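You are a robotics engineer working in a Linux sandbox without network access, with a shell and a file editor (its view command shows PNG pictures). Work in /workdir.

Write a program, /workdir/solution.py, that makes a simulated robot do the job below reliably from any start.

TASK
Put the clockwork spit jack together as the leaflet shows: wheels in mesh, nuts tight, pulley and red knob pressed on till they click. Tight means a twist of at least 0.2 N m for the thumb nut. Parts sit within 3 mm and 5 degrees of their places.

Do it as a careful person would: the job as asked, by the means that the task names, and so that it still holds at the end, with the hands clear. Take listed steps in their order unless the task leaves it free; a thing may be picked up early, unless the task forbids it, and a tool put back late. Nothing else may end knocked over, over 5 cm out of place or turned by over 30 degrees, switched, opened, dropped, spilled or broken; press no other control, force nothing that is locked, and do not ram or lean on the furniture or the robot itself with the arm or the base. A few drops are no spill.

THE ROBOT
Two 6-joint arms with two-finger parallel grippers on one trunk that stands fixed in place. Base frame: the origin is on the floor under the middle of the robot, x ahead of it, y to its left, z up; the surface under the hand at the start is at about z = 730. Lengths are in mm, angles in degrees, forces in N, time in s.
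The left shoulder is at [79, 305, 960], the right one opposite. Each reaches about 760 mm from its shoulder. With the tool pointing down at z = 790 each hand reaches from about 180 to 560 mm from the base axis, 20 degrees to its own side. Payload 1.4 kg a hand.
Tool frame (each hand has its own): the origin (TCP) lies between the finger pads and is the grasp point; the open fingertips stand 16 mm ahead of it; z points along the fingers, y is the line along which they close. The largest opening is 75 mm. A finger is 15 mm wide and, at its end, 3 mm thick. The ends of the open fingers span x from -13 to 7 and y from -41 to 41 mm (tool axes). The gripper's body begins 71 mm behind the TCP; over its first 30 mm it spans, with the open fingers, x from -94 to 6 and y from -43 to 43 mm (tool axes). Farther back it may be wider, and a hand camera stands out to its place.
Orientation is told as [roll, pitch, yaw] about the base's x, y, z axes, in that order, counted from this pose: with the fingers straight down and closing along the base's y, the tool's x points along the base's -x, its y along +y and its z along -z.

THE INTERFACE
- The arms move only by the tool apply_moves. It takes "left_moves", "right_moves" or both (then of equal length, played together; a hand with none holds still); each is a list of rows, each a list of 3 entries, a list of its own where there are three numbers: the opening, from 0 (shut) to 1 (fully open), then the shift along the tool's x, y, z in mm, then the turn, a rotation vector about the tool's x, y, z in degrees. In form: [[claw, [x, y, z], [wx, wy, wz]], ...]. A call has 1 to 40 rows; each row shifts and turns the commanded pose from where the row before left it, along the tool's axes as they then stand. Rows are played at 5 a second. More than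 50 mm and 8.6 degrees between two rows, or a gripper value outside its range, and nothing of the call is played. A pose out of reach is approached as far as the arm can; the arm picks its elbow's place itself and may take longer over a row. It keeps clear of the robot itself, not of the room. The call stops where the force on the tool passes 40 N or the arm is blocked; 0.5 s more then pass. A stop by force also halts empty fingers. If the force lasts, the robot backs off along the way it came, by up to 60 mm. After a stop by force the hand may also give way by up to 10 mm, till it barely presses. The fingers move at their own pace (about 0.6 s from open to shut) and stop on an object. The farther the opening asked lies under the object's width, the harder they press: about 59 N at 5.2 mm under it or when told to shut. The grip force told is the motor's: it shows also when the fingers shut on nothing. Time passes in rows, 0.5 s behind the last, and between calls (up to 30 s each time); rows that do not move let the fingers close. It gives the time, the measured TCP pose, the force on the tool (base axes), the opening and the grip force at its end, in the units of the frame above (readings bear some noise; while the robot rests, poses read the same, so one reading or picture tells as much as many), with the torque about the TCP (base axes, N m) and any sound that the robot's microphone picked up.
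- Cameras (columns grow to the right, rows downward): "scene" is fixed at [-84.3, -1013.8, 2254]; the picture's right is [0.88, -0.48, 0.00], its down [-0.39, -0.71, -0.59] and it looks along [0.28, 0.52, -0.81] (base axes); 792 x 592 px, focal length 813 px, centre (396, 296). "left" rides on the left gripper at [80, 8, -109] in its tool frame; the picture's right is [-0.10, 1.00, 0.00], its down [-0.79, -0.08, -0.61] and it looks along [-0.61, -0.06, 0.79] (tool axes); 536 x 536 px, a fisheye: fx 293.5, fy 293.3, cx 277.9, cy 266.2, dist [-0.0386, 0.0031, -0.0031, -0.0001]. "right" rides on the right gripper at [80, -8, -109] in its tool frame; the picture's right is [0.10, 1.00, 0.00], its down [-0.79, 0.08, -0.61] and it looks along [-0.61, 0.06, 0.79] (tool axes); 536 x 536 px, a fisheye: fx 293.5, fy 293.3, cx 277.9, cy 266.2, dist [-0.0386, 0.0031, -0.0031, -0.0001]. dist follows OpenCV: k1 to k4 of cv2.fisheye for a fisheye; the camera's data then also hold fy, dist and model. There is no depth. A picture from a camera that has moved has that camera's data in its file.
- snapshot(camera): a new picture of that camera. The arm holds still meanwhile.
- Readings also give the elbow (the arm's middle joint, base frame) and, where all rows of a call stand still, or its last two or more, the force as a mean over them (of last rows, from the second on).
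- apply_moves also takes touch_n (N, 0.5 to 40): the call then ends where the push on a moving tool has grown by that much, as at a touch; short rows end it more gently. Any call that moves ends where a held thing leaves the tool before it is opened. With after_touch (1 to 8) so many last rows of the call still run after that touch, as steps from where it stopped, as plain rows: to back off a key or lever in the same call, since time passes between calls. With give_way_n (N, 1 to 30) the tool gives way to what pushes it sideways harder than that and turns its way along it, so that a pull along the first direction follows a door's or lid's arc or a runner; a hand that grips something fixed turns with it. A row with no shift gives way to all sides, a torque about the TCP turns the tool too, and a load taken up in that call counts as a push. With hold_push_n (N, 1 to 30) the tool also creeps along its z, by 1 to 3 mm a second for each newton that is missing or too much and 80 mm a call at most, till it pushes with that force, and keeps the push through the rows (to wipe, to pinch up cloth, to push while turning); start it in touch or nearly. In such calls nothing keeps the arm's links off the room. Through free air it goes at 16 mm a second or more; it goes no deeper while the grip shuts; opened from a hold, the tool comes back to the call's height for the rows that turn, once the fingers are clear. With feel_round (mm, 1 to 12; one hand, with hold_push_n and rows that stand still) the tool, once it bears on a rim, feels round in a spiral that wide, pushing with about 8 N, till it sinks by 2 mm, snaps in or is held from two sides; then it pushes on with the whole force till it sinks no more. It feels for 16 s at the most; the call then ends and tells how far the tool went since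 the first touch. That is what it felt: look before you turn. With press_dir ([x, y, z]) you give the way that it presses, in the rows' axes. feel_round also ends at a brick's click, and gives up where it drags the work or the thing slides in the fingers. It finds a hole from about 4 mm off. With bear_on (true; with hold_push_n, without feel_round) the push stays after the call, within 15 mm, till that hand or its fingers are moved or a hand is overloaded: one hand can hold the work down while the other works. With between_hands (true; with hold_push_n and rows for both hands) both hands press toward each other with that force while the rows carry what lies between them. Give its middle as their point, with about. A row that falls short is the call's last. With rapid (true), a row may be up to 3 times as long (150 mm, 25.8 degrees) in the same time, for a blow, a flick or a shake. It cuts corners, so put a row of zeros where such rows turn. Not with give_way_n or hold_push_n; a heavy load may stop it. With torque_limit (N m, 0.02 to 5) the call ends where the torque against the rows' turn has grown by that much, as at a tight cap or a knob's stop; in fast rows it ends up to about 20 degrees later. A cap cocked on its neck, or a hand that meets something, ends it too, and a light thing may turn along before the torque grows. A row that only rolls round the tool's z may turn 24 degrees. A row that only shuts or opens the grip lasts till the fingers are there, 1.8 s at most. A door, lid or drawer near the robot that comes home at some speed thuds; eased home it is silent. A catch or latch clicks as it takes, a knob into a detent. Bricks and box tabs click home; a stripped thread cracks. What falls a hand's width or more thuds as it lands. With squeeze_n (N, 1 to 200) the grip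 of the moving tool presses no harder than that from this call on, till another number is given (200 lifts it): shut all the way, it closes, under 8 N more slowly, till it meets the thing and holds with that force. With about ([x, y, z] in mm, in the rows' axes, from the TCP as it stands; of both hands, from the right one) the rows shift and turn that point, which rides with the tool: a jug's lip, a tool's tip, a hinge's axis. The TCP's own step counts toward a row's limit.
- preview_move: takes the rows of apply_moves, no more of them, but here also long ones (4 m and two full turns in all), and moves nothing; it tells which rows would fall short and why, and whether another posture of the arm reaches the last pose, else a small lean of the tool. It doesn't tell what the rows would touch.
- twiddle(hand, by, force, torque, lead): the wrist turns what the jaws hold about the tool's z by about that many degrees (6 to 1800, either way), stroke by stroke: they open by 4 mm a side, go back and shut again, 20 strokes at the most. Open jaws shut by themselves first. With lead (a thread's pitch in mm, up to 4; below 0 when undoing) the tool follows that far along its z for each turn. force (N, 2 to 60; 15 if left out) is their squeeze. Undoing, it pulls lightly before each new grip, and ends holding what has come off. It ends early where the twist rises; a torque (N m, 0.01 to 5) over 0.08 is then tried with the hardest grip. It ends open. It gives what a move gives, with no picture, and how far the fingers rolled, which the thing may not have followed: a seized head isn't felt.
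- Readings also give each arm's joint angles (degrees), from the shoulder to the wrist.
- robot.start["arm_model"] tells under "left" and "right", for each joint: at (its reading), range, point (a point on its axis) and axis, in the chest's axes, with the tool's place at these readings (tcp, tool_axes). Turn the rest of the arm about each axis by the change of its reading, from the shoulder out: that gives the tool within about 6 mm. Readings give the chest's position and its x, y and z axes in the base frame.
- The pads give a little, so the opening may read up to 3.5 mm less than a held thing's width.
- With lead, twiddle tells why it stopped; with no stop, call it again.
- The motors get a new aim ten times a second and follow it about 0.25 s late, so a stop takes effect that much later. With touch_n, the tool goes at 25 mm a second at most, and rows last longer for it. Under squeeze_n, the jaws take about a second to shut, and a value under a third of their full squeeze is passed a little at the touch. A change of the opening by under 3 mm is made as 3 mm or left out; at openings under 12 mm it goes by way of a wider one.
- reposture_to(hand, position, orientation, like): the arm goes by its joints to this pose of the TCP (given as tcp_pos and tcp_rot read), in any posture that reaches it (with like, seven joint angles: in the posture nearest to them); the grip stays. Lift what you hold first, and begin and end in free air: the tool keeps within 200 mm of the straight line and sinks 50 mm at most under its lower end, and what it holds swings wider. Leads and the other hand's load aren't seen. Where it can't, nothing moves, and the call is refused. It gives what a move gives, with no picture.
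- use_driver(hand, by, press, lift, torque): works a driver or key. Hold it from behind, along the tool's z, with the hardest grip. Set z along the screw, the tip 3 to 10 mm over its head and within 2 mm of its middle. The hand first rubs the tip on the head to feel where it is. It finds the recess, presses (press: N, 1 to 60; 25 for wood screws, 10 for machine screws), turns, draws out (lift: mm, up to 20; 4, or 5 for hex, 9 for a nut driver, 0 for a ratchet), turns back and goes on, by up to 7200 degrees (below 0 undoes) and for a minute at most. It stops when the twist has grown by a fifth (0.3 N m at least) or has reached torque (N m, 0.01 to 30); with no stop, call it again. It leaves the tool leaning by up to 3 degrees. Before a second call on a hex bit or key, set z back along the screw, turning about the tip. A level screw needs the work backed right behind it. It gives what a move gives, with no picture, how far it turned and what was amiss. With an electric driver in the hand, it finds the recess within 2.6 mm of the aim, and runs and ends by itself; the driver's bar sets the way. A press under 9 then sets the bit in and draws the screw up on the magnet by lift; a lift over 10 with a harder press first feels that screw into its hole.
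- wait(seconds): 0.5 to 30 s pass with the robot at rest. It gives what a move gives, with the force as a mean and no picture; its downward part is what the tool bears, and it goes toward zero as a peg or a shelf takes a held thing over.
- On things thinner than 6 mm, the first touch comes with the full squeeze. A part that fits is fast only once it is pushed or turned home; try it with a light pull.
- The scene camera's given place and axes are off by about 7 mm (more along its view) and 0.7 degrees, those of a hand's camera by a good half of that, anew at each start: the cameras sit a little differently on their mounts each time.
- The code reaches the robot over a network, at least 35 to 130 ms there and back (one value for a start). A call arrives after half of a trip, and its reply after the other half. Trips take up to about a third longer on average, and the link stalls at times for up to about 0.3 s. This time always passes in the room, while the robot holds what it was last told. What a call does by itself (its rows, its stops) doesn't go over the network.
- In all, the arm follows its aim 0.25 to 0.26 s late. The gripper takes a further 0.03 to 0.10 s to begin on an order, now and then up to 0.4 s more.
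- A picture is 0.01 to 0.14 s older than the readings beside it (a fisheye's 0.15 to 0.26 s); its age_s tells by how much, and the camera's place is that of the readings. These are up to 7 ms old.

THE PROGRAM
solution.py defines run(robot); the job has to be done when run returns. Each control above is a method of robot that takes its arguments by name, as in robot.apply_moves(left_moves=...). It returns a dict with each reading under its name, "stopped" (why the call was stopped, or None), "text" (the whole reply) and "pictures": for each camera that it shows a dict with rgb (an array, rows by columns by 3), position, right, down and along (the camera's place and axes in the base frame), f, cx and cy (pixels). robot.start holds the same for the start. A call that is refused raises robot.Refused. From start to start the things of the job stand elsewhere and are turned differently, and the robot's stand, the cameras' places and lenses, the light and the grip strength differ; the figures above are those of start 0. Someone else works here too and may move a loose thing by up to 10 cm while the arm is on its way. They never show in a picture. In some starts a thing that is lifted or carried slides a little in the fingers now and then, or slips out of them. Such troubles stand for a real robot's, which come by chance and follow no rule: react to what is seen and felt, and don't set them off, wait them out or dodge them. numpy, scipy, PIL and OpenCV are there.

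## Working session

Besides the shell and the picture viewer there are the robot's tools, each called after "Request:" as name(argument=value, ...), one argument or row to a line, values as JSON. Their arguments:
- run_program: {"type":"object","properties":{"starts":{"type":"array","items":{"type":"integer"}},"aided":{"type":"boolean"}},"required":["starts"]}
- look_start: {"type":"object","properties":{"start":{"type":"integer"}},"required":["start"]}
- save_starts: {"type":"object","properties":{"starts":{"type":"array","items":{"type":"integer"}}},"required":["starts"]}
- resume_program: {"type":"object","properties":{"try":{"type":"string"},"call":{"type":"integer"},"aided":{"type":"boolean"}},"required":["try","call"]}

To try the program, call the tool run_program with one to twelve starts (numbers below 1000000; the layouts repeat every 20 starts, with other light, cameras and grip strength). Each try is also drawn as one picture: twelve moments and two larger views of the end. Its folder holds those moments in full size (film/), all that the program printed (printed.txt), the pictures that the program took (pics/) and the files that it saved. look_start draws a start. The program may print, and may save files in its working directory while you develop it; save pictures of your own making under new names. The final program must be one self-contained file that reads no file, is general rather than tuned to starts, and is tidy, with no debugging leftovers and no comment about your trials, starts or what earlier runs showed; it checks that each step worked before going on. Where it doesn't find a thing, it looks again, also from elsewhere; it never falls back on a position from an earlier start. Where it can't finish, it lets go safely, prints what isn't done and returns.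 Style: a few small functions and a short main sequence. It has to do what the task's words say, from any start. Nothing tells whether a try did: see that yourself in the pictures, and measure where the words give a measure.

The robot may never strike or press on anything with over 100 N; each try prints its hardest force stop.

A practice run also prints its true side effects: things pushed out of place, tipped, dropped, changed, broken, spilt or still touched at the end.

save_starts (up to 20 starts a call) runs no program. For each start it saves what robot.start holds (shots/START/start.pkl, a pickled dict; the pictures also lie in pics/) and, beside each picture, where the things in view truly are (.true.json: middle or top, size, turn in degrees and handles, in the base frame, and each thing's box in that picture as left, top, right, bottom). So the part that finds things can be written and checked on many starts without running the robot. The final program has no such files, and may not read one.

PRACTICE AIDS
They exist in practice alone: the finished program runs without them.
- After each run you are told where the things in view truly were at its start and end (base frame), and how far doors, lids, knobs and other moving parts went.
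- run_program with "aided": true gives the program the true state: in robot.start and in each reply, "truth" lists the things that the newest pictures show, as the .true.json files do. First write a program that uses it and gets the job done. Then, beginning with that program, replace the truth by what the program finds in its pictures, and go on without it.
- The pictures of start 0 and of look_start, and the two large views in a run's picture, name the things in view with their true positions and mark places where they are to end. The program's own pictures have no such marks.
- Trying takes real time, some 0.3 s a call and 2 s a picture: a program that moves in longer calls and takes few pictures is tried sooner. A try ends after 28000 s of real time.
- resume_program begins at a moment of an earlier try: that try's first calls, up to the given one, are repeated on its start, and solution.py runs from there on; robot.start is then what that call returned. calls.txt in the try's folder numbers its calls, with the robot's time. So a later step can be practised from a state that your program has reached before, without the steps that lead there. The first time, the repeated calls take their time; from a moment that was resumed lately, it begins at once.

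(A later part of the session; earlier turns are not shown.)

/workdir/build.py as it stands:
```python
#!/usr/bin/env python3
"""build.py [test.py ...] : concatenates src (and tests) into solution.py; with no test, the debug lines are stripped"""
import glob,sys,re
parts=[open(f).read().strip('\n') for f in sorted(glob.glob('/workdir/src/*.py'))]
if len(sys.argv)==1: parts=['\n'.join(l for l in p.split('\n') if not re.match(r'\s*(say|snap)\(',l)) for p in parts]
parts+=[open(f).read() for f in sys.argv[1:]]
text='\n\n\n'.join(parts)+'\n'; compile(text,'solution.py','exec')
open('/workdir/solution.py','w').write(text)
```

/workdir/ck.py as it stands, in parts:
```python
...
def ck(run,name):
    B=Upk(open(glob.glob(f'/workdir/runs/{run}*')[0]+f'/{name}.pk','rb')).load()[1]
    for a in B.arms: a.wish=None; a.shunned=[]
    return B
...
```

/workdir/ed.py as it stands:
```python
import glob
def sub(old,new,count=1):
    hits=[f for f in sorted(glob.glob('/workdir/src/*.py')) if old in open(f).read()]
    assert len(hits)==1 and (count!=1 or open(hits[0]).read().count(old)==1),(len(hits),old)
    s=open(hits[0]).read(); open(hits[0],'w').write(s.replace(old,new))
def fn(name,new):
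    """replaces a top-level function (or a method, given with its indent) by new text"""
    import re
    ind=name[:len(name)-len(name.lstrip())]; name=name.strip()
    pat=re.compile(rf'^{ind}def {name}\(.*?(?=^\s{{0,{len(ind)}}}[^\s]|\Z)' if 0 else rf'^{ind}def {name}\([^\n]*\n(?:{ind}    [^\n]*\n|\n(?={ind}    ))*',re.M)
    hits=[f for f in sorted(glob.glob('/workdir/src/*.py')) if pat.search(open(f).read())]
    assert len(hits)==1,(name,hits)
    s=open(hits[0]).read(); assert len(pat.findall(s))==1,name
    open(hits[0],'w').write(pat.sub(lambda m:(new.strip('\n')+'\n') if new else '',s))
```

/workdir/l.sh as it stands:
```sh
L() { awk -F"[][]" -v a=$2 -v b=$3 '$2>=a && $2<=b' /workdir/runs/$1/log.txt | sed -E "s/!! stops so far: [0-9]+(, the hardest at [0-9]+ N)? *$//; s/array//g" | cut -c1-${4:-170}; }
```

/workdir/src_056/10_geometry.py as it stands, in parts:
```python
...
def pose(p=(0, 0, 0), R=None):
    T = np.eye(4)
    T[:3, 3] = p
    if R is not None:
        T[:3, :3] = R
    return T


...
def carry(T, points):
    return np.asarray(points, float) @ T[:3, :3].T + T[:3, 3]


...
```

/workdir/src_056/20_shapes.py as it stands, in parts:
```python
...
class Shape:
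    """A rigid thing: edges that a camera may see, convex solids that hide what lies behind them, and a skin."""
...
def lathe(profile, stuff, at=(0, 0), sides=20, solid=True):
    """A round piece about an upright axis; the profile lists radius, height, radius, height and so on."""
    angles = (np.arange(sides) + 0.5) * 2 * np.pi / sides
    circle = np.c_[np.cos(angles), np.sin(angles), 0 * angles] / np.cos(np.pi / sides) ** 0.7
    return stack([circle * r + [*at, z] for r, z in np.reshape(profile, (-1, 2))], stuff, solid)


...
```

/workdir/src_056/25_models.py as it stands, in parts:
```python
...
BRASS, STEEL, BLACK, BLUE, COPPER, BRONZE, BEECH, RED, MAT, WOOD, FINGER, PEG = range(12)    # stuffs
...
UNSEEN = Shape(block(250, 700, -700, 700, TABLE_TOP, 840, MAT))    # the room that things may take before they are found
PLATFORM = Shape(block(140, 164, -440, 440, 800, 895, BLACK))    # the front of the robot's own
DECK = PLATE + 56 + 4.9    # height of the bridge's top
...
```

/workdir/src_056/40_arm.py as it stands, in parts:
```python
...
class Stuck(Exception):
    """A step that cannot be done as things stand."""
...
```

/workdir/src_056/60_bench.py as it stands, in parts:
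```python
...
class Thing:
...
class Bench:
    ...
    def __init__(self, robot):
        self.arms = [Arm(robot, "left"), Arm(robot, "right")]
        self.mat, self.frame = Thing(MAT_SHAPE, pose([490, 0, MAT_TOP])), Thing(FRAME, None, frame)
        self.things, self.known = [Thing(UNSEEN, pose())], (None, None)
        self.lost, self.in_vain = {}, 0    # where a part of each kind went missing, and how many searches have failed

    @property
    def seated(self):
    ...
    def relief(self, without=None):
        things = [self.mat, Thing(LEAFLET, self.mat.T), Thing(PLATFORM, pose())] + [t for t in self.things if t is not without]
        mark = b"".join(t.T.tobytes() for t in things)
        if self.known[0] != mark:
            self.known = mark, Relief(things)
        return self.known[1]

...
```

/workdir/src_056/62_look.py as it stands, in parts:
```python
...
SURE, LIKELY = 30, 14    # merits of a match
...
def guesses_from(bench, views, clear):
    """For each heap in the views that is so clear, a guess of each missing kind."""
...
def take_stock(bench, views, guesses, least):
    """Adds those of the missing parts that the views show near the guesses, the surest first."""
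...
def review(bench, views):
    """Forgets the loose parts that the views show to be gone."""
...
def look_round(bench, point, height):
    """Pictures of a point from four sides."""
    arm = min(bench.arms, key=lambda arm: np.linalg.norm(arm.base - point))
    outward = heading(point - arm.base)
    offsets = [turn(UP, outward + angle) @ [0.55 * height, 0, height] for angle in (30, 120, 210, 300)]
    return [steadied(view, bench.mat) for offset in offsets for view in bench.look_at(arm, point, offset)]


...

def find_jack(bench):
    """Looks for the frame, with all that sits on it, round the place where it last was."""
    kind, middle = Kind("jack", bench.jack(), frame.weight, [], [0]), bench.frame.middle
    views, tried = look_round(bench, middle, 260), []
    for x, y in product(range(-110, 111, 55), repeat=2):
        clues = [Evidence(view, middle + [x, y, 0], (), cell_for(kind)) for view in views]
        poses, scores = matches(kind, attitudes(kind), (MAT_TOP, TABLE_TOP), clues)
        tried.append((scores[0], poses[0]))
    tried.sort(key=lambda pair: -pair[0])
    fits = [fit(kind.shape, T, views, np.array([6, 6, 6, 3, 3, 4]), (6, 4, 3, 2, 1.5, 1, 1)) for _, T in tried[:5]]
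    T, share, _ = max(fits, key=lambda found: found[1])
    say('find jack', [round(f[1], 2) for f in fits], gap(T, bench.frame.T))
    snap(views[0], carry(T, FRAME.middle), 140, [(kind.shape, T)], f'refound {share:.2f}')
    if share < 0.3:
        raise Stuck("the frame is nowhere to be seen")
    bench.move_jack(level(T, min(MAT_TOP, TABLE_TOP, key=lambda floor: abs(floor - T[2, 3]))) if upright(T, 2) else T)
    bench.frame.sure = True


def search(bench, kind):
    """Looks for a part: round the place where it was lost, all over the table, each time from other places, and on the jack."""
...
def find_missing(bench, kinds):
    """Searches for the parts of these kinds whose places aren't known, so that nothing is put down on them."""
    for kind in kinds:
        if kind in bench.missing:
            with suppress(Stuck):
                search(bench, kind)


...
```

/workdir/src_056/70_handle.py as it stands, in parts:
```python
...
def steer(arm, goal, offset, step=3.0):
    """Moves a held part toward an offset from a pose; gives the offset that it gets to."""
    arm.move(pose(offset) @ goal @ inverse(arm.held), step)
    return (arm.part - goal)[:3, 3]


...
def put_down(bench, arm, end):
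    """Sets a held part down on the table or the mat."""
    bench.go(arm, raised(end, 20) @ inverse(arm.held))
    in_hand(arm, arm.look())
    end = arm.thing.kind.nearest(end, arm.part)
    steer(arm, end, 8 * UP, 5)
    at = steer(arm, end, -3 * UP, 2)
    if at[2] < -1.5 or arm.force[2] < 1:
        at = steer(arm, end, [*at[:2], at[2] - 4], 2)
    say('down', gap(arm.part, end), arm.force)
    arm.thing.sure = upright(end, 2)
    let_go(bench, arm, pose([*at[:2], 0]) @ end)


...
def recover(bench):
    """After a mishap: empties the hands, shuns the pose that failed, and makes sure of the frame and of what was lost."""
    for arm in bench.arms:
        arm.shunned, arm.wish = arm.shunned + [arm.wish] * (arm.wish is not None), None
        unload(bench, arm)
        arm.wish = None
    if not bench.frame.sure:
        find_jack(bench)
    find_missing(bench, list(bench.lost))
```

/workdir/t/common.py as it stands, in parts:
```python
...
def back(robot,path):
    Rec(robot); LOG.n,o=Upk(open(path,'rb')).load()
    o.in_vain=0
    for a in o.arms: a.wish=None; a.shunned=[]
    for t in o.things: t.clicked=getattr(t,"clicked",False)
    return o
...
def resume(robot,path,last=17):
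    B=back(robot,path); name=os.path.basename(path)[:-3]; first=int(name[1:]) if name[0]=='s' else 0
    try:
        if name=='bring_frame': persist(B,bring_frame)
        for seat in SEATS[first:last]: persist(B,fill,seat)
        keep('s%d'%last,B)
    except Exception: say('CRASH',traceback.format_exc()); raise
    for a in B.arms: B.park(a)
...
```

```bash
cd /workdir && python3 - <<'E'
import glob,re,numpy as np
rows=[]
for f in sorted(glob.glob('runs/0[45]*/log.txt')):
    if f<'runs/046': continue
    last=''
    for l in open(f):
        m=re.search(r'## approach (.*?) (left|right)',l)
        if m: last=m.group(1)
        m=re.search(r'\[(\d+)\] ## down \[(.*?)\] \[(.*?)\]',l)
        if m:
            try: rows.append((float(m.group(2).split()[2]),float(m.group(3).split()[2]),last,f.split('/')[1],m.group(1)))
            except Exception: pass
print(len(rows))
for r in sorted(rows,reverse=True)[:32]: print(r)
print(np.percentile([r[0] for r in rows if r[2]!='frame'],[1,10,50,90,99]))
E
cat src/90_run.py; grep -n "def lathe" -A8 src/20_shapes.py
```

```text
180
(32.8, 9.8, 'spring barrel', '052_start56', '300')
(23.8, 13.5, 'key', '056_start78', '912')
(21.3, 10.7, 'key', '056_start78', '973')
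(18.8, 10.6, 'key', '056_start78', '1034')
(9.9, -7.6, 'frame', '056_start94', '194')
(6.6, -10.4, 'frame', '051_start61', '142')
(6.1, -9.0, 'frame', '049_start40', '208')
(6.0, -7.8, 'frame', '047_start20', '186')
(5.7, -10.2, 'frame', '052_start60', '185')
(5.6, -8.9, 'frame', '049_start59', '157')
(5.3, -8.5, 'frame', '055_start80', '185')
(5.2, -10.4, 'frame', '052_start56', '154')
(5.2, -11.2, 'frame', '055_start76', '156')
(5.0, -10.3, 'frame', '050_start45', '187')
(5.0, -10.3, 'frame', '049_start47', '175')
(4.9, -4.5, 'frame', '049_start42', '155')
(4.6, -9.9, 'frame', '046_start36', '152')
(4.6, -10.4, 'frame', '052_start62', '155')
(4.5, -9.1, 'frame', '056_start87', '173')
(4.4, -7.6, 'frame', '051_start48', '149')
(4.4, -9.7, 'frame', '055_start65', '191')
(4.3, -6.2, 'frame', '047_start28', '154')
(4.3, -9.2, 'frame', '055_start67', '170')
(4.2, -7.9, 'frame', '047_start22', '153')
(4.0, -6.0, 'frame', '055_start64', '156')
(3.9, -8.3, 'frame', '056_start111', '154')
(3.8, -6.3, 'frame', '047_start44', '159')
(3.7, -7.5, 'frame', '050_start71', '154')
(3.5, -11.5, 'frame', '052_start63', '152')
(3.4, -8.0, 'frame', '051_start91', '154')
(3.4, -11.9, 'frame', '046_start23', '152')
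(3.1, 3.2, 'pillar', '055_start80', '371')
[-4.296 -1.5    0.2    1.84  23.1  ]
def run(robot):
    bench, to_do = Bench(robot), list(SEATS)
    try:
        get_bearings(bench)
        persist(bench, bring_frame)
        while to_do:
            persist(bench, fill, to_do[0])
            to_do.pop(0)
    except Exception as trouble:
        say('CRASH', traceback.format_exc())
        print(f"Not done, as {trouble}:", ", ".join(seat.kind.name for seat in to_do))
        for arm in bench.arms:
            with suppress(Stuck, robot.Refused):
                unload(bench, arm)
    for arm in bench.arms:
        with suppress(Stuck, robot.Refused):
            bench.park(arm)
87:def lathe(profile, stuff, at=(0, 0), sides=20, solid=True):
88-    """A round piece about an upright axis; the profile lists radius, height, radius, height and so on."""
89-    angles = (np.arange(sides) + 0.5) * 2 * np.pi / sides
90-    circle = np.c_[np.cos(angles), np.sin(angles), 0 * angles] / np.cos(np.pi / sides) ** 0.7
91-    return stack([circle * r + [*at, z] for r, z in np.reshape(profile, (-1, 2))], stuff, solid)
92-
93-
94-def slab(polygon, low, high, stuff):
95-    return stack([[[x, y, z] for x, y in polygon] for z in (low, high)], stuff)
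```

```bash
cd /workdir && cat > _e.py <<'E'
from ed import *
sub('''PLATFORM = Shape(''','''UNFORESEEN = Shape(lathe([35, -15, 35, 40], MAT))                # and one that was met where none was known
PLATFORM = Shape(''')
sub('''        self.lost, self.in_vain = {}, 0    # where a part of each kind went missing, and how many searches have failed
''','''        self.lost, self.in_vain = {}, 0    # where a part of each kind went missing, and how many searches have failed
        self.bumps = []                    # things that were met and haven't been looked at yet
''')
sub('''Thing(PLATFORM, pose())] + [t for t in self.things if t is not without]
''','''Thing(PLATFORM, pose()), *self.bumps]
        things += [t for t in self.things if t is not without]
''')
sub('''    if at[2] < -1.5 or arm.force[2] < 1:
        at = steer(arm, end, [*at[:2], at[2] - 4], 2)
''','''    if at[2] > 7 and arm.thing is not bench.frame:
        bench.bumps.append(Thing(UNFORESEEN, pose(carry(end, arm.thing.shape.middle))))
        raise Stuck(f"something lies in the way of the {arm.thing.kind.name}")
    if at[2] < -1.5 or arm.force[2] < 1:
        at = steer(arm, end, [*at[:2], at[2] - 4], 2)
''')
sub('''    """After a mishap: empties the hands, shuns the pose that failed, and makes sure of the frame and of what was lost."""''',
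'''    """After a mishap: empties the hands, shuns the pose that failed, and makes sure of the frame and of what was met or lost."""''')
sub('''        find_jack(bench)
    find_missing(bench, list(bench.lost))''','''        find_jack(bench)
    views, bench.bumps = [view for bump in bench.bumps for view in look_round(bench, bump.T[:3, 3], 215)], []
    if views:
        review(bench, views)
        take_stock(bench, views, guesses_from(bench, views, 0.5), SURE)
    find_missing(bench, list(bench.lost))''')
E
python3 _e.py; sed -i 's/    o.in_vain=0/    o.in_vain=0; o.bumps=getattr(o,"bumps",[])/' t/common.py; sed -i 's/    for a in B.arms: a.wish=None; a.shunned=\[\]/    B.bumps=[]\n&/' ck.py; cat t/x.py; . ./l.sh; L 056_start87 705 972 170 | grep '##' | grep -v 'way in\|## at\|next\|jack' | head -70 | cut -c1-150
```

```text
def run(robot):
    c=robot.start['clock']
    cases={482.9:('052_start60','s0',1),384.5:('052_start56','s0',1)}
    d,name,last=cases[min(cases,key=lambda k:abs(k-c))]
    resume(robot,f'/workdir/runs/{d}/{name}.pk',last)
[705] ## height thumb nut 1 [(0.53, -0.5), (0.38, 0.3), (0.18, 5.7), (0.16, 9.0), (0.22, 12.6)] [ 0.  -0.4 -0.5  0.1 -0.1 -0. ]
[705] ## ===== s10 clock 1565.1 cpu 142 MB 474 13:02
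[718] ## way up thumb nut 89 4 [69. 35.]
[718] ## way up thumb nut 89 4 [70. 34.]
[718] ## inspect thumb nut 52 ((0.6212761932934306, 2.521905963553666), 89)
[718] ## plan thumb nut 89 cost 1.9 8.7 55
[722] ## approach thumb nut right 60 [ 2.2  0.2  0.6 -0.  -1.  -3.2] 25.2 [ 9.7  0.  15.4] [-0.8  0.  -0.6]
[729] ## in hand (0.51, 106, ([-0.4,  0.6, -0.7, -0.2, -0.2,  0.3])) (0.5, 104, ([-0.5,  0.6,  0.7, -0.2,  2.5,  0.4])) 
[733] ## in hand (0.6, 123, ([ 0.2, -0.1, -0.1,  0.1,  0.1,  0.1])) (0.64, 108, ([ 0.6, -0.3, -2.5,  0.2, -4. ,  0.1])) 
[735] ## down [-0.1  0.6 -1.  -0.  -0.1  0.1] [-2.9  2.7  1.6]
[752] ## way up thumb nut 0 4 [100.  31.]
[752] ## way up thumb nut 0 4 [98. 27.]
[752] ## inspect thumb nut 110 ((3.859369971494737, 15.047005196147609), 0)
[752] ## plan thumb nut 0 cost 1.3 0.7 1
[755] ## approach thumb nut right 123 [-0.8  0.2 -0.3  0.   0.   0. ] 25.2 [-1.3  0.  19.9] [ 0.2  0.  -1. ]
[760] ## in hand (0.68, 123, ([ 0.4,  0.1,  0.5, -0.1,  1.9, -0. ])) (0.78, 127, ([ 0.6,  0.1,  0.5, -0.1,  3.2, -0. ])) 
[764] ## in hand (0.61, 107, ([ 0.2,  0. , -0.1, -0.1,  0.8,  0. ])) (0.63, 108, ([ 0.5, -0. , -0.2, -0.1,  1.5, -0. ])) 
[769] ## tap [0. 0.] 0.0 [ 0.2 -0.1 -6.2] [0.9 0.3 4.9] 9.01
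[769] ## end [ 0.2 -0.1  5.1 -0.2  0.3 -0.1]
[773] ## height thumb nut 1 [(0.47, -0.2), (0.43, 0.7), (0.16, 6.6), (0.15, 8.7), (0.21, 11.4)] [ 0.3 -0.4 -0.2 -0.3  0.2  0.5]
[784] ## stroke 0 240 None [ 0.3  0.9 -1.8] [ 1.5 -1.5  0.8] 0.06
[790] ## stroke 240 120 None [-0.2  3.2  1.5] [ 2.4 -0.1  0.8] 0.06
[795] ## stroke 360 120 None [-0.4  3.1 -0.9] [ 0.2 -1.2  0.4] 0.02
[800] ## stroke 480 112 None [-0.2  2.6  0.5] [3.  1.  0.6] 0.06
[805] ## stroke 592 112 None [-0.4  2.9  0.1] [ 2.1  0.2 -0.2] 0.04
[810] ## stroke 704 112 None [-0.1  2.3  0.8] [ 1.6  0.4 -0.1] -0.01
[815] ## stroke 816 112 None [-0.3  2.1  0.7] [ 1.4  1.2 -0.3] 0.05
[821] ## stroke 928 80 stopped in row 13 (right hand): the torque grew by the amount asked; the commanded pose is now the measured one [-0.4  1.3  0.4
[828] ## stroke 1008 112 None [-0.4  2.8  0.3] [ 3.   1.1 -0.6] 0.04
[833] ## stroke 1120 112 None [-0.4  3.3  1.2] [2.7 0.4 0.6] 0.04
[839] ## stroke 1232 112 None [-0.3  2.5  0.5] [1.5 0.  0.4] 0.05
[844] ## stroke 1344 112 None [0.  2.8 0.6] [2.2 0.5 0.7] 0.04
[849] ## stroke 1456 112 None [-0.1  2.8  0.4] [ 2.6  1.3 -0.4] 0.04
[854] ## stroke 1568 112 None [-0.1  2.8  1.1] [-0.5  0.1  1.1] 0.04
[860] ## stroke 1680 64 stopped in row 10 (right hand): the torque grew by the amount asked; the commanded pose is now the measured one [ 0.3  1.  -1.
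[884] ## tighten [0.04, 0.05, 0.07, 0.05, 0.07, 0.03, 0.09, 0.03, 0.06, 0.0, 0.04, 0.09, 0.03, 0.04, 0.08, 0.04, 0.07, 0.04, 0.04, 0.04]
[889] ## stroke 1744 112 None [-0.5  3.   0.1] [2.1 1.3 1.8] 0.06
[895] ## stroke 1856 40 stopped in row 8 (right hand): the torque grew by the amount asked; the commanded pose is now the measured one [-0.3  0.8 -0. 
[919] ## tighten [-0.0, 0.03, -0.01, 0.06, 0.06, 0.03, -0.01, 0.01, 0.01, 0.01, 0.03, -0.0, 0.09, 0.06, 0.03, 0.05, 0.04, 0.07, 0.09, 0.02]
[924] ## stroke 1896 112 None [0.  2.6 0.7] [ 3.5  2.2 -2.3] 0.04
[929] ## stroke 2008 112 None [-0.3  2.6  1.2] [ 1.4 -0.8  0.4] 0.03
[935] ## stroke 2120 96 stopped in row 14 (right hand): the torque grew by the amount asked; the commanded pose is now the measured one [0.4 0.9 0.6] 
[941] ## tighten [0.31, 0.44]
[948] ## stroke 2216 16 stopped in row 4 (right hand): the torque grew by the amount asked; the commanded pose is now the measured one [-0.2  0.3 -0.7
[954] ## tighten [0.27, 0.5]
[960] ## stroke 2232 16 stopped in row 4 (right hand): the torque grew by the amount asked; the commanded pose is now the measured one [-0.1  0.3  0.2
[968] ## tighten [0.33, 0.36, 0.45]
[972] ## height thumb nut 1 [(0.36, -0.2), (0.37, 1.1), (0.19, 5.0), (0.23, 8.6), (0.22, 12.4)] [-0.1  0.2  1.1 -0.1  0.2  0.5]
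[972] ## ===== s11 clock 2069.7 cpu 155 MB 474 13:08
[972] ## plan ratchet 0 cost 2.0 0.8 1
```

```bash
cd /workdir && cat > t/x.py <<'E'
def run(robot):
    resume(robot,'/workdir/runs/056_start78/s13.pk',14)
E
python3 build.py && python3 lint.py && python3 build.py t/common.py t/x.py; sed -n 880,886p runs/056_start78/calls.txt | cut -c1-120
```

```text
lines 2132 longest [140, 140, 140, 140, 140] over 140: 0 longest fn [(21, 'play'), (24, 'tap_in'), (25, 'get_bearings'), (27, 'calibrate'), (27, 'route'), (30, 'screw_down')]
880 1933.3 s apply_moves
881 1934.4 s apply_moves
882 1936.0 s apply_moves
883 1936.1 s snapshot
884 1937.6 s reposture_to
885 1946.3 s apply_moves
886 1950.3 s apply_moves
```

Request:
resume_program(
  try="056_start78",
  call=883,
)

```text
start 78: the program ran to its end; ended at 2264 s after 153 calls; force stops 0; side effects: none; picture: runs/057_start78/film.png
truly, at the start (base frame, mm): jack frame middle [556.0, -73.0, 790.0], turned -90.0 degrees; spring barrel middle [598.0, 121.0, 769.0], turned -154.0 degrees; large wheel middle [607.0, 221.0, 777.0], turned -147.0 degrees; small wheel middle [497.0, 73.0, 769.0], turned -86.0 degrees; fan fly middle [577.0, 338.0, 769.0], turned -33.0 degrees; steel pillar middle [536.0, 287.0, 770.0], turned -84.0 degrees; steel pillar middle [551.0, 380.0, 758.0], turned 100.0 degrees; steel pillar middle [501.0, 336.0, 770.0], turned -118.0 degrees; brass bridge middle [584.0, -399.0, 776.0], turned -90.0 degrees; ratchet middle [429.0, 114.0, 746.0], turned -42.0 degrees; steel pawl middle [462.0, -142.0, 746.0], turned -113.0 degrees; winding key middle [455.0, -545.0, 736.0], turned 179.0 degrees; bronze bell middle [516.0, -243.0, 757.0], turned -90.0 degrees; thumb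 nut middle [458.0, -277.0, 752.0], turned -149.0 degrees; thumb nut middle [453.0, -408.0, 749.0], turned -178.0 degrees; thumb nut middle [446.0, -341.0, 749.0], turned -90.0 degrees
truly, at the end (base frame, mm): jack frame middle [301.0, -20.0, 778.0], turned -89.0 degrees; spring barrel middle [299.0, 33.0, 771.0], turned -166.0 degrees; large wheel middle [309.0, -7.0, 779.0], turned 157.0 degrees; small wheel middle [294.0, -39.0, 770.0], turned 178.0 degrees; fan fly middle [307.0, -67.0, 771.0], turned -65.0 degrees; steel pillar middle [338.0, 69.0, 771.0], turned -129.0 degrees; steel pillar middle [303.0, -110.0, 771.0], turned -5.0 degrees; steel pillar middle [259.0, 67.0, 771.0], turned 136.0 degrees; brass bridge middle [301.0, -22.0, 821.0], turned -89.0 degrees; ratchet middle [299.0, 33.0, 808.0], turned -88.0 degrees; steel pawl middle [288.0, 52.0, 808.0], turned -114.0 degrees; winding key middle [299.0, 33.0, 834.0], turned -89.0 degrees; bronze bell middle [518.0, -327.0, 757.0], turned -90.0 degrees; thumb nut middle [339.0, 69.0, 811.0], turned 93.0 degrees; thumb nut middle [303.0, -110.0, 811.0], turned -176.0 degrees; thumb nut middle [259.0, 67.0, 811.0], turned -48.0 degrees
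Trying again, as something lies in the way of the key.
```

```bash
cd /workdir; grep '##' runs/057_start78/log.txt | grep -v 'way in\|## at\|next\|jack\|in hand' | cut -c1-140; python3 build.py && python3 lint.py && cp -r src src_058 && cp solution.py solution_058.txt; grep -n -i "say(\|snap(\|truth\|open(\|pickle\|traceback\|trial\|start [0-9]\|debug\|TODO" solution.py; sed -n 1,40p solution.py; tail -n 42 solution.py; python3 -c "
import importlib.util as u; s=u.spec_from_file_location('s','/workdir/solution.py'); m=u.module_from_spec(s); s.loader.exec_module(m); print('ok')"
```

```text
[883] ## ===== s13 clock 0 cpu 1 MB 87 13:40
[896] ## inspect key 82 ((1.5845710744010295, 0.8937318143685259), 101)
[896] ## plan key 101 cost 2.6 26.4 85
[899] ## approach key right 69 [-0.3 -0.1 -0.  -0.1 -0.3  0.3] 12.4 [ 0.  11.2 10.1] [-0.  -1.   0.2]
[913] ## TROUBLE something lies in the way of the key
[920] ## down [ 0.5 -2.8  0.8 -0.1 -0.1 -0.1] [-1.3 -0.9  3.4]
[936] ## review bell 0
[936] ## review pulley 184
[936] ## review red knob 72
[936] ## found bell 257 [ 537.2 -303.   756.6] 0
[950] ## inspect key 182 ((2.3493775824045966, 1.2680623113774834), 101)
[950] ## plan key 101 cost 2.3 26.2 85
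[953] ## approach key right 221 [ 0.7  0.2 -0.   0.3  0.3  0.1] 12.4 [ -0.  -10.5   6.1] [0.  1.  0.2]
[965] ## down [ 0.1 -0.6 -1.  -0.   0.  -0.2] [-1.5 -0.1  2. ]
[982] ## inspect key 174 ((0.6057992796167774, 0.4425878158977184), 100)
[982] ## plan key 100 cost 11.6 10.4 85
[985] ## approach key right 269 [ 1.4  0.3 -0.1  0.3  0.3  0.1] 44.8 [ 0.  12.  37.5] [-0.  -0.9 -0.3]
[1000] ## down [ 1.2  3.1  0.1  0.9 -0.5  0.2] [-1.   1.8  1.4]
[1003] ## plan key 0 cost 1.2 0.2 1
[1009] ## approach key left 60 [-0.9 -4.  -0.1 -0.  -0.   1.1] 4.6 [-1.3  0.  43.9] [ 0.2  0.  -1. ]
[1021] ## tap [0. 0.] -0.0 [ 0.4 -1.9 -0.4] [ 1.1 -0.2  4.8] 0.0
[1024] ## tap [0. 0.] -0.3 [ 0.9 -0.1 -0.6] [-0.5  2.5  4.3] 0.0
[1029] ## tap [-0.5  0. ] -0.5 [-0.8  0.7 -9.4] [ 0.3 -0.2  0.1] 2278.71
[1030] ## slide 0 [0. 0.] -4 [-0.8  0.7 -0.7] [ 0.2  0.1 -0. ] [-0.3 -0.2  4.4]
[1030] ## end [-0.8  0.7 -0.7  0.2  0.1 -0. ]
[1034] ## height key 1 [(0.57, -0.5), (0.51, 0.9), (0.42, 5.5), (0.38, 9.1), (0.39, 12.3)] [-0.4  0.4 -0.5 -0.2  0.1 -0.5]
[1034] ## ===== s14 clock 2255.2 cpu 31 MB 379 13:43
lines 2132 longest [140, 140, 140, 140, 140] over 140: 0 longest fn [(21, 'play'), (24, 'tap_in'), (25, 'get_bearings'), (27, 'calibrate'), (27, 'route'), (30, 'screw_down')]
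"""Puts the clockwork spit jack together.

The hand cameras and the arms are calibrated on the jack's frame and the mat, and the parts are found by matching models of them to the
pictures. The frame is carried within reach of both hands. Then each part in the leaflet's order is taken up, measured in the fingers, felt
onto its peg, made fast and looked at. Lengths are in mm, angles in degrees, and poses are 4 x 4 matrices.
"""
from collections import namedtuple
from contextlib import suppress
from copy import copy
from functools import cache, cached_property, lru_cache
from itertools import product

import cv2
import numpy as np
from numpy.lib.stride_tricks import sliding_window_view
from scipy.spatial.transform import Rotation


# ---------------------------------------------------------------- geometry

UP = np.array([0.0, 0.0, 1.0])


def unit(v):
    return v / np.maximum(np.linalg.norm(v, axis=-1, keepdims=True), 1e-12)


def turn(axis, degrees=1.0):
    """Rotation matrix for the rotation vector axis * degrees."""
    return cv2.Rodrigues(np.radians(np.asarray(axis, float) * degrees))[0]


def turn_of(R):
    """Rotation vector of a matrix, in degrees."""
    return Rotation.from_matrix(R[:3, :3]).as_rotvec(degrees=True)


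def pose(p=(0, 0, 0), R=None):
    T = np.eye(4)
    T[:3, 3] = p


def fill(bench, seat):
    """Puts a part on a seat and makes it fast; one that sits badly there is taken off and put on anew."""
    thing = next((thing for thing in bench.seated if thing.seat == seat), None)
    if not thing or not is_home(bench, thing) and seat.kind is not nut:
        thing = mount(bench, fetch(bench, lambda: thing or part_for(bench, seat), seat_stop(bench, seat)), seat)
    if seat.kind is nut:
        screw_down(bench, thing)


def persist(bench, step, *arguments):
    """Does a step, beginning anew with empty hands where something goes amiss."""
    for arm in bench.arms:
        arm.wish, arm.shunned, bench.in_vain = None, [], 0
    for tries in range(TRIES):
        try:
            if tries:
                recover(bench)
            return step(bench, *arguments)
        except Stuck as trouble:
            if tries == TRIES - 1 or bench.in_vain > SEARCHES:
                raise
            print(f"Trying again, as {trouble}.")


def run(robot):
    bench, to_do = Bench(robot), list(SEATS)
    try:
        get_bearings(bench)
        persist(bench, bring_frame)
        while to_do:
            persist(bench, fill, to_do[0])
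            to_do.pop(0)
    except Exception as trouble:
        print(f"Not done, as {trouble}:", ", ".join(seat.kind.name for seat in to_do))
        for arm in bench.arms:
            with suppress(Stuck, robot.Refused):
                unload(bench, arm)
    for arm in bench.arms:
        with suppress(Stuck, robot.Refused):
            bench.park(arm)
ok
```

Request:
run_program(
  starts=[208,209,210,211,212,213],
)

```text
start 208: the program ran to its end; ended at 2516 s after 1164 calls; force stops 0; side effects: none; picture: runs/058_start208/film.png
truly, at the start (base frame, mm): jack frame middle [556.0, -123.0, 790.0], turned -90.0 degrees; spring barrel middle [564.0, 95.0, 769.0], turned 131.0 degrees; large wheel middle [433.0, 272.0, 777.0], turned -33.0 degrees; small wheel middle [514.0, 229.0, 769.0], turned -90.0 degrees; fan fly middle [557.0, 283.0, 769.0], turned 161.0 degrees; steel pillar middle [581.0, 237.0, 770.0], turned 89.0 degrees; steel pillar middle [510.0, 309.0, 770.0], turned -89.0 degrees; steel pillar middle [624.0, 185.0, 770.0], turned 170.0 degrees; brass bridge middle [584.0, -449.0, 776.0], turned -90.0 degrees; ratchet middle [432.0, 129.0, 746.0], turned -145.0 degrees; steel pawl middle [429.0, -213.0, 746.0], turned -47.0 degrees; winding key middle [447.0, -452.0, 763.0], turned -16.0 degrees; bronze bell middle [440.0, -41.0, 757.0], turned 43.0 degrees; thumb nut middle [486.0, -288.0, 749.0], turned 13.0 degrees; thumb nut middle [424.0, -299.0, 749.0], turned 52.0 degrees; thumb nut middle [404.0, -356.0, 737.0], turned -3.0 degrees
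truly, at the end (base frame, mm): jack frame middle [310.0, 2.0, 778.0], turned -89.0 degrees; spring barrel middle [309.0, 55.0, 771.0], turned 90.0 degrees; large wheel middle [318.0, 15.0, 779.0], turned -113.0 degrees; small wheel middle [303.0, -16.0, 770.0], turned 160.0 degrees; steel pillar middle [268.0, 90.0, 771.0], turned 13.0 degrees; steel pillar middle [348.0, 91.0, 771.0], turned -128.0 degrees; steel pillar middle [312.0, -88.0, 771.0], turned 84.0 degrees; brass bridge middle [310.0, 1.0, 821.0], turned -89.0 degrees; ratchet middle [309.0, 55.0, 808.0], turned 89.0 degrees; steel pawl middle [297.0, 75.0, 808.0], turned -114.0 degrees; winding key middle [309.0, 55.0, 834.0], turned 92.0 degrees; bronze bell middle [311.0, -42.0, 823.0], turned 64.0 degrees; thumb nut middle [268.0, 89.0, 811.0], turned 48.0 degrees; thumb nut middle [348.0, 91.0, 811.0], turned 30.0 degrees; thumb nut middle [312.0, -88.0, 811.0], turned -17.0 degrees; boxwood pulley middle [318.0, 15.0, 812.0], turned -39.0 degrees

start 209: the program ran to its end; ended at 2259 s after 1032 calls; force stops 0; side effects: none; picture: runs/058_start209/film.png
truly, at the start (base frame, mm): jack frame middle [506.0, 127.0, 790.0], turned -90.0 degrees; spring barrel middle [558.0, 306.0, 769.0], turned -17.0 degrees; large wheel middle [362.0, 195.0, 766.0], turned 137.0 degrees; small wheel middle [457.0, 397.0, 769.0], turned 111.0 degrees; fan fly middle [448.0, 294.0, 769.0], turned -60.0 degrees; steel pillar middle [471.0, 465.0, 770.0], turned 174.0 degrees; steel pillar middle [513.0, 575.0, 758.0], turned -17.0 degrees; steel pillar middle [329.0, 382.0, 737.0], turned 89.0 degrees; brass bridge middle [534.0, -199.0, 776.0], turned -90.0 degrees; ratchet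 middle [403.0, 29.0, 746.0], turned 122.0 degrees; steel pawl middle [390.0, 320.0, 746.0], turned 20.0 degrees; winding key middle [371.0, -266.0, 763.0], turned 150.0 degrees; bronze bell middle [466.0, -43.0, 757.0], turned -90.0 degrees; thumb nut middle [391.0, 91.0, 749.0], turned -6.0 degrees; thumb nut middle [422.0, -329.0, 737.0], turned 63.0 degrees; thumb nut middle [452.0, -132.0, 749.0], turned -157.0 degrees
truly, at the end (base frame, mm): jack frame middle [276.0, 4.0, 778.0], turned -90.0 degrees; spring barrel middle [276.0, 57.0, 771.0], turned -116.0 degrees; large wheel middle [285.0, 17.0, 779.0], turned 92.0 degrees; small wheel middle [268.0, -14.0, 770.0], turned 1.0 degrees; steel pillar middle [235.0, 93.0, 771.0], turned 75.0 degrees; steel pillar middle [275.0, -85.0, 771.0], turned -137.0 degrees; steel pillar middle [316.0, 92.0, 771.0], turned 94.0 degrees; brass bridge middle [276.0, 3.0, 821.0], turned -91.0 degrees; ratchet middle [276.0, 58.0, 808.0], turned 90.0 degrees; steel pawl middle [265.0, 78.0, 808.0], turned -118.0 degrees; winding key middle [276.0, 57.0, 834.0], turned -89.0 degrees; bronze bell middle [275.0, -40.0, 823.0], turned -70.0 degrees; thumb nut middle [316.0, 92.0, 811.0], turned -11.0 degrees; thumb nut middle [275.0, -86.0, 811.0], turned -161.0 degrees; thumb nut middle [236.0, 92.0, 811.0], turned -147.0 degrees; boxwood pulley middle [285.0, 17.0, 812.0], turned -62.0 degrees
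Trying again, as the pillar isn't where it was.

start 210: the program ran to its end; ended at 2529 s after 1116 calls; force stops 0; side effects: none; picture: runs/058_start210/film.png
truly, at the start (base frame, mm): jack frame middle [556.0, -84.0, 790.0], turned -90.0 degrees; spring barrel middle [618.0, 103.0, 769.0], turned 108.0 degrees; large wheel middle [603.0, 209.0, 777.0], turned 12.0 degrees; small wheel middle [432.0, 259.0, 769.0], turned -34.0 degrees; fan fly middle [576.0, 363.0, 758.0], turned -75.0 degrees; steel pillar middle [528.0, 207.0, 770.0], turned 39.0 degrees; steel pillar middle [480.0, 104.0, 770.0], turned -1.0 degrees; steel pillar middle [488.0, 189.0, 770.0], turned 127.0 degrees; brass bridge middle [584.0, -410.0, 776.0], turned -90.0 degrees; ratchet middle [413.0, 100.0, 743.0], turned 35.0 degrees; steel pawl middle [414.0, -109.0, 743.0], turned -176.0 degrees; winding key middle [406.0, -301.0, 751.0], turned 147.0 degrees; bronze bell middle [454.0, 16.0, 757.0], turned -159.0 degrees; thumb nut middle [409.0, -426.0, 740.0], turned 95.0 degrees; thumb nut middle [499.0, -292.0, 749.0], turned -124.0 degrees; thumb nut middle [462.0, -461.0, 749.0], turned -5.0 degrees
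truly, at the end (base frame, mm): jack frame middle [296.0, 4.0, 778.0], turned -89.0 degrees; spring barrel middle [296.0, 57.0, 771.0], turned 134.0 degrees; large wheel middle [306.0, 17.0, 779.0], turned -59.0 degrees; small wheel middle [290.0, -14.0, 770.0], turned -124.0 degrees; fan fly middle [302.0, -42.0, 771.0], turned -164.0 degrees; steel pillar middle [297.0, -85.0, 771.0], turned -11.0 degrees; steel pillar middle [335.0, 93.0, 771.0], turned -15.0 degrees; steel pillar middle [255.0, 92.0, 771.0], turned 47.0 degrees; brass bridge middle [297.0, 4.0, 821.0], turned -89.0 degrees; ratchet middle [296.0, 57.0, 808.0], turned 92.0 degrees; steel pawl middle [492.0, -188.0, 747.0], turned 64.0 degrees; winding key middle [406.0, -301.0, 751.0], turned 147.0 degrees; bronze bell middle [454.0, 16.0, 757.0], turned -159.0 degrees; thumb nut middle [255.0, 92.0, 811.0], turned 125.0 degrees; thumb nut middle [335.0, 93.0, 811.0], turned -138.0 degrees; thumb nut middle [298.0, -86.0, 811.0], turned 3.0 degrees
Trying again, as the spring barrel isn't where it was.
Trying again, as the fingers don't get round the spring barrel.
Trying again, as the pawl has slipped out of the fingers.
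Trying again, as no grasp brings the pawl to its place.
Trying again, as no grasp brings the pawl to its place.
Trying again, as no grasp brings the pawl to its place.
Trying again, as no grasp brings the pawl to its place.
Trying again, as no grasp brings the pawl to its place.
Trying again, as no grasp brings the pawl to its place.
Not done, as no grasp brings the pawl to its place: pawl, key, pulley, bell, red knob

start 211: the program ran to its end; ended at 2464 s after 1131 calls; force stops 0; side effects: none; picture: runs/058_start211/film.png
truly, at the start (base frame, mm): jack frame middle [606.0, -73.0, 790.0], turned -90.0 degrees; spring barrel middle [589.0, 105.0, 769.0], turned -90.0 degrees; large wheel middle [544.0, 202.0, 777.0], turned -15.0 degrees; small wheel middle [671.0, 207.0, 769.0], turned -152.0 degrees; fan fly middle [642.0, 321.0, 769.0], turned 132.0 degrees; steel pillar middle [482.0, -120.0, 770.0], turned -23.0 degrees; steel pillar middle [521.0, 66.0, 770.0], turned -125.0 degrees; steel pillar middle [455.0, 67.0, 758.0], turned 74.0 degrees; brass bridge middle [634.0, -399.0, 776.0], turned -90.0 degrees; ratchet middle [519.0, 339.0, 746.0], turned -88.0 degrees; steel pawl middle [458.0, 117.0, 734.0], turned -81.0 degrees; winding key middle [438.0, -487.0, 736.0], turned -88.0 degrees; bronze bell middle [566.0, -243.0, 757.0], turned -90.0 degrees; thumb nut middle [497.0, 12.0, 749.0], turned 90.0 degrees; thumb nut middle [482.0, -61.0, 749.0], turned 180.0 degrees; thumb nut middle [499.0, -384.0, 749.0], turned -144.0 degrees
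truly, at the end (base frame, mm): jack frame middle [314.0, 3.0, 778.0], turned -90.0 degrees; spring barrel middle [314.0, 56.0, 771.0], turned -139.0 degrees; large wheel middle [323.0, 16.0, 779.0], turned -56.0 degrees; small wheel middle [307.0, -16.0, 770.0], turned 110.0 degrees; steel pillar middle [314.0, -87.0, 771.0], turned 46.0 degrees; steel pillar middle [274.0, 91.0, 771.0], turned 174.0 degrees; steel pillar middle [354.0, 91.0, 771.0], turned 66.0 degrees; brass bridge middle [314.0, 2.0, 821.0], turned -90.0 degrees; ratchet middle [314.0, 55.0, 808.0], turned 180.0 degrees; steel pawl middle [304.0, 76.0, 808.0], turned -110.0 degrees; winding key middle [314.0, 56.0, 834.0], turned -89.0 degrees; bronze bell middle [314.0, -41.0, 823.0], turned -11.0 degrees; thumb nut middle [354.0, 91.0, 811.0], turned 97.0 degrees; thumb nut middle [274.0, 91.0, 811.0], turned -83.0 degrees; thumb nut middle [314.0, -87.0, 811.0], turned -101.0 degrees; boxwood pulley middle [323.0, 16.0, 812.0], turned 38.0 degrees
Trying again, as the fingers don't get round the frame.
Trying again, as the pawl may sit badly in the fingers.

start 212: the program ran to its end; ended at 2271 s after 1073 calls; force stops 0; side effects: none; picture: runs/058_start212/film.png
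truly, at the start (base frame, mm): jack frame middle [506.0, 77.0, 790.0], turned -90.0 degrees; spring barrel middle [551.0, 268.0, 769.0], turned -80.0 degrees; large wheel middle [389.0, 194.0, 777.0], turned -172.0 degrees; small wheel middle [477.0, 421.0, 769.0], turned 8.0 degrees; fan fly middle [541.0, 470.0, 769.0], turned -167.0 degrees; steel pillar middle [384.0, 297.0, 770.0], turned -72.0 degrees; steel pillar middle [413.0, 548.0, 737.0], turned -1.0 degrees; steel pillar middle [555.0, 512.0, 770.0], turned -9.0 degrees; brass bridge middle [534.0, -249.0, 776.0], turned -90.0 degrees; ratchet middle [391.0, 97.0, 746.0], turned -155.0 degrees; steel pawl middle [533.0, 422.0, 746.0], turned -47.0 degrees; winding key middle [445.0, -361.0, 763.0], turned 160.0 degrees; bronze bell middle [413.0, -108.0, 757.0], turned 85.0 degrees; thumb nut middle [359.0, -14.0, 740.0], turned -73.0 degrees; thumb nut middle [384.0, -174.0, 749.0], turned -150.0 degrees; thumb nut middle [397.0, 44.0, 749.0], turned 72.0 degrees
truly, at the end (base frame, mm): jack frame middle [278.0, 7.0, 778.0], turned -90.0 degrees; spring barrel middle [278.0, 60.0, 771.0], turned -91.0 degrees; large wheel middle [287.0, 20.0, 779.0], turned 126.0 degrees; small wheel middle [271.0, -11.0, 770.0], turned -106.0 degrees; steel pillar middle [318.0, 95.0, 771.0], turned -106.0 degrees; steel pillar middle [239.0, 96.0, 771.0], turned -46.0 degrees; steel pillar middle [277.0, -83.0, 771.0], turned -96.0 degrees; brass bridge middle [278.0, 6.0, 821.0], turned -90.0 degrees; ratchet middle [278.0, 60.0, 808.0], turned 90.0 degrees; steel pawl middle [267.0, 80.0, 808.0], turned -116.0 degrees; winding key middle [278.0, 60.0, 834.0], turned -90.0 degrees; bronze bell middle [278.0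, -37.0, 823.0], turned 104.0 degrees; thumb nut middle [277.0, -83.0, 811.0], turned -163.0 degrees; thumb nut middle [238.0, 95.0, 811.0], turned -175.0 degrees; thumb nut middle [318.0, 95.0, 811.0], turned 58.0 degrees; boxwood pulley middle [287.0, 20.0, 812.0], turned -106.0 degrees

start 213: the program ran to its end; ended at 2234 s after 1036 calls; force stops 0; side effects: none; picture: runs/058_start213/film.png
truly, at the start (base frame, mm): jack frame middle [506.0, -23.0, 790.0], turned -90.0 degrees; spring barrel middle [489.0, 155.0, 769.0], turned -90.0 degrees; large wheel middle [469.0, 247.0, 777.0], turned -90.0 degrees; small wheel middle [584.0, 221.0, 769.0], turned 133.0 degrees; fan fly middle [416.0, 355.0, 769.0], turned 105.0 degrees; steel pillar middle [401.0, 202.0, 770.0], turned 177.0 degrees; steel pillar middle [460.0, 414.0, 770.0], turned 67.0 degrees; steel pillar middle [474.0, 335.0, 770.0], turned -135.0 degrees; brass bridge middle [534.0, -349.0, 776.0], turned -90.0 degrees; ratchet middle [557.0, 315.0, 746.0], turned -61.0 degrees; steel pawl middle [555.0, 374.0, 746.0], turned 53.0 degrees; winding key middle [426.0, -473.0, 751.0], turned -156.0 degrees; bronze bell middle [466.0, -193.0, 757.0], turned -90.0 degrees; thumb nut middle [359.0, -430.0, 740.0], turned -80.0 degrees; thumb nut middle [358.0, -108.0, 740.0], turned 75.0 degrees; thumb nut middle [383.0, 22.0, 749.0], turned -4.0 degrees
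truly, at the end (base frame, mm): jack frame middle [279.0, 44.0, 778.0], turned -89.0 degrees; spring barrel middle [279.0, 97.0, 771.0], turned -125.0 degrees; large wheel middle [288.0, 57.0, 779.0], turned -151.0 degrees; small wheel middle [273.0, 26.0, 770.0], turned 33.0 degrees; steel pillar middle [318.0, 133.0, 771.0], turned -139.0 degrees; steel pillar middle [280.0, -45.0, 771.0], turned -50.0 degrees; steel pillar middle [238.0, 132.0, 771.0], turned 128.0 degrees; brass bridge middle [279.0, 43.0, 821.0], turned -89.0 degrees; ratchet middle [278.0, 97.0, 808.0], turned -179.0 degrees; steel pawl middle [266.0, 117.0, 808.0], turned -114.0 degrees; winding key middle [278.0, 97.0, 834.0], turned -89.0 degrees; bronze bell middle [280.0, 0.0, 823.0], turned -47.0 degrees; thumb nut middle [280.0, -46.0, 811.0], turned -64.0 degrees; thumb nut middle [238.0, 132.0, 811.0], turned -36.0 degrees; thumb nut middle [318.0, 133.0, 811.0], turned 14.0 degrees; boxwood pulley middle [288.0, 57.0, 812.0], turned -165.0 degrees
Trying again, as the thumb nut isn't where it was.
```

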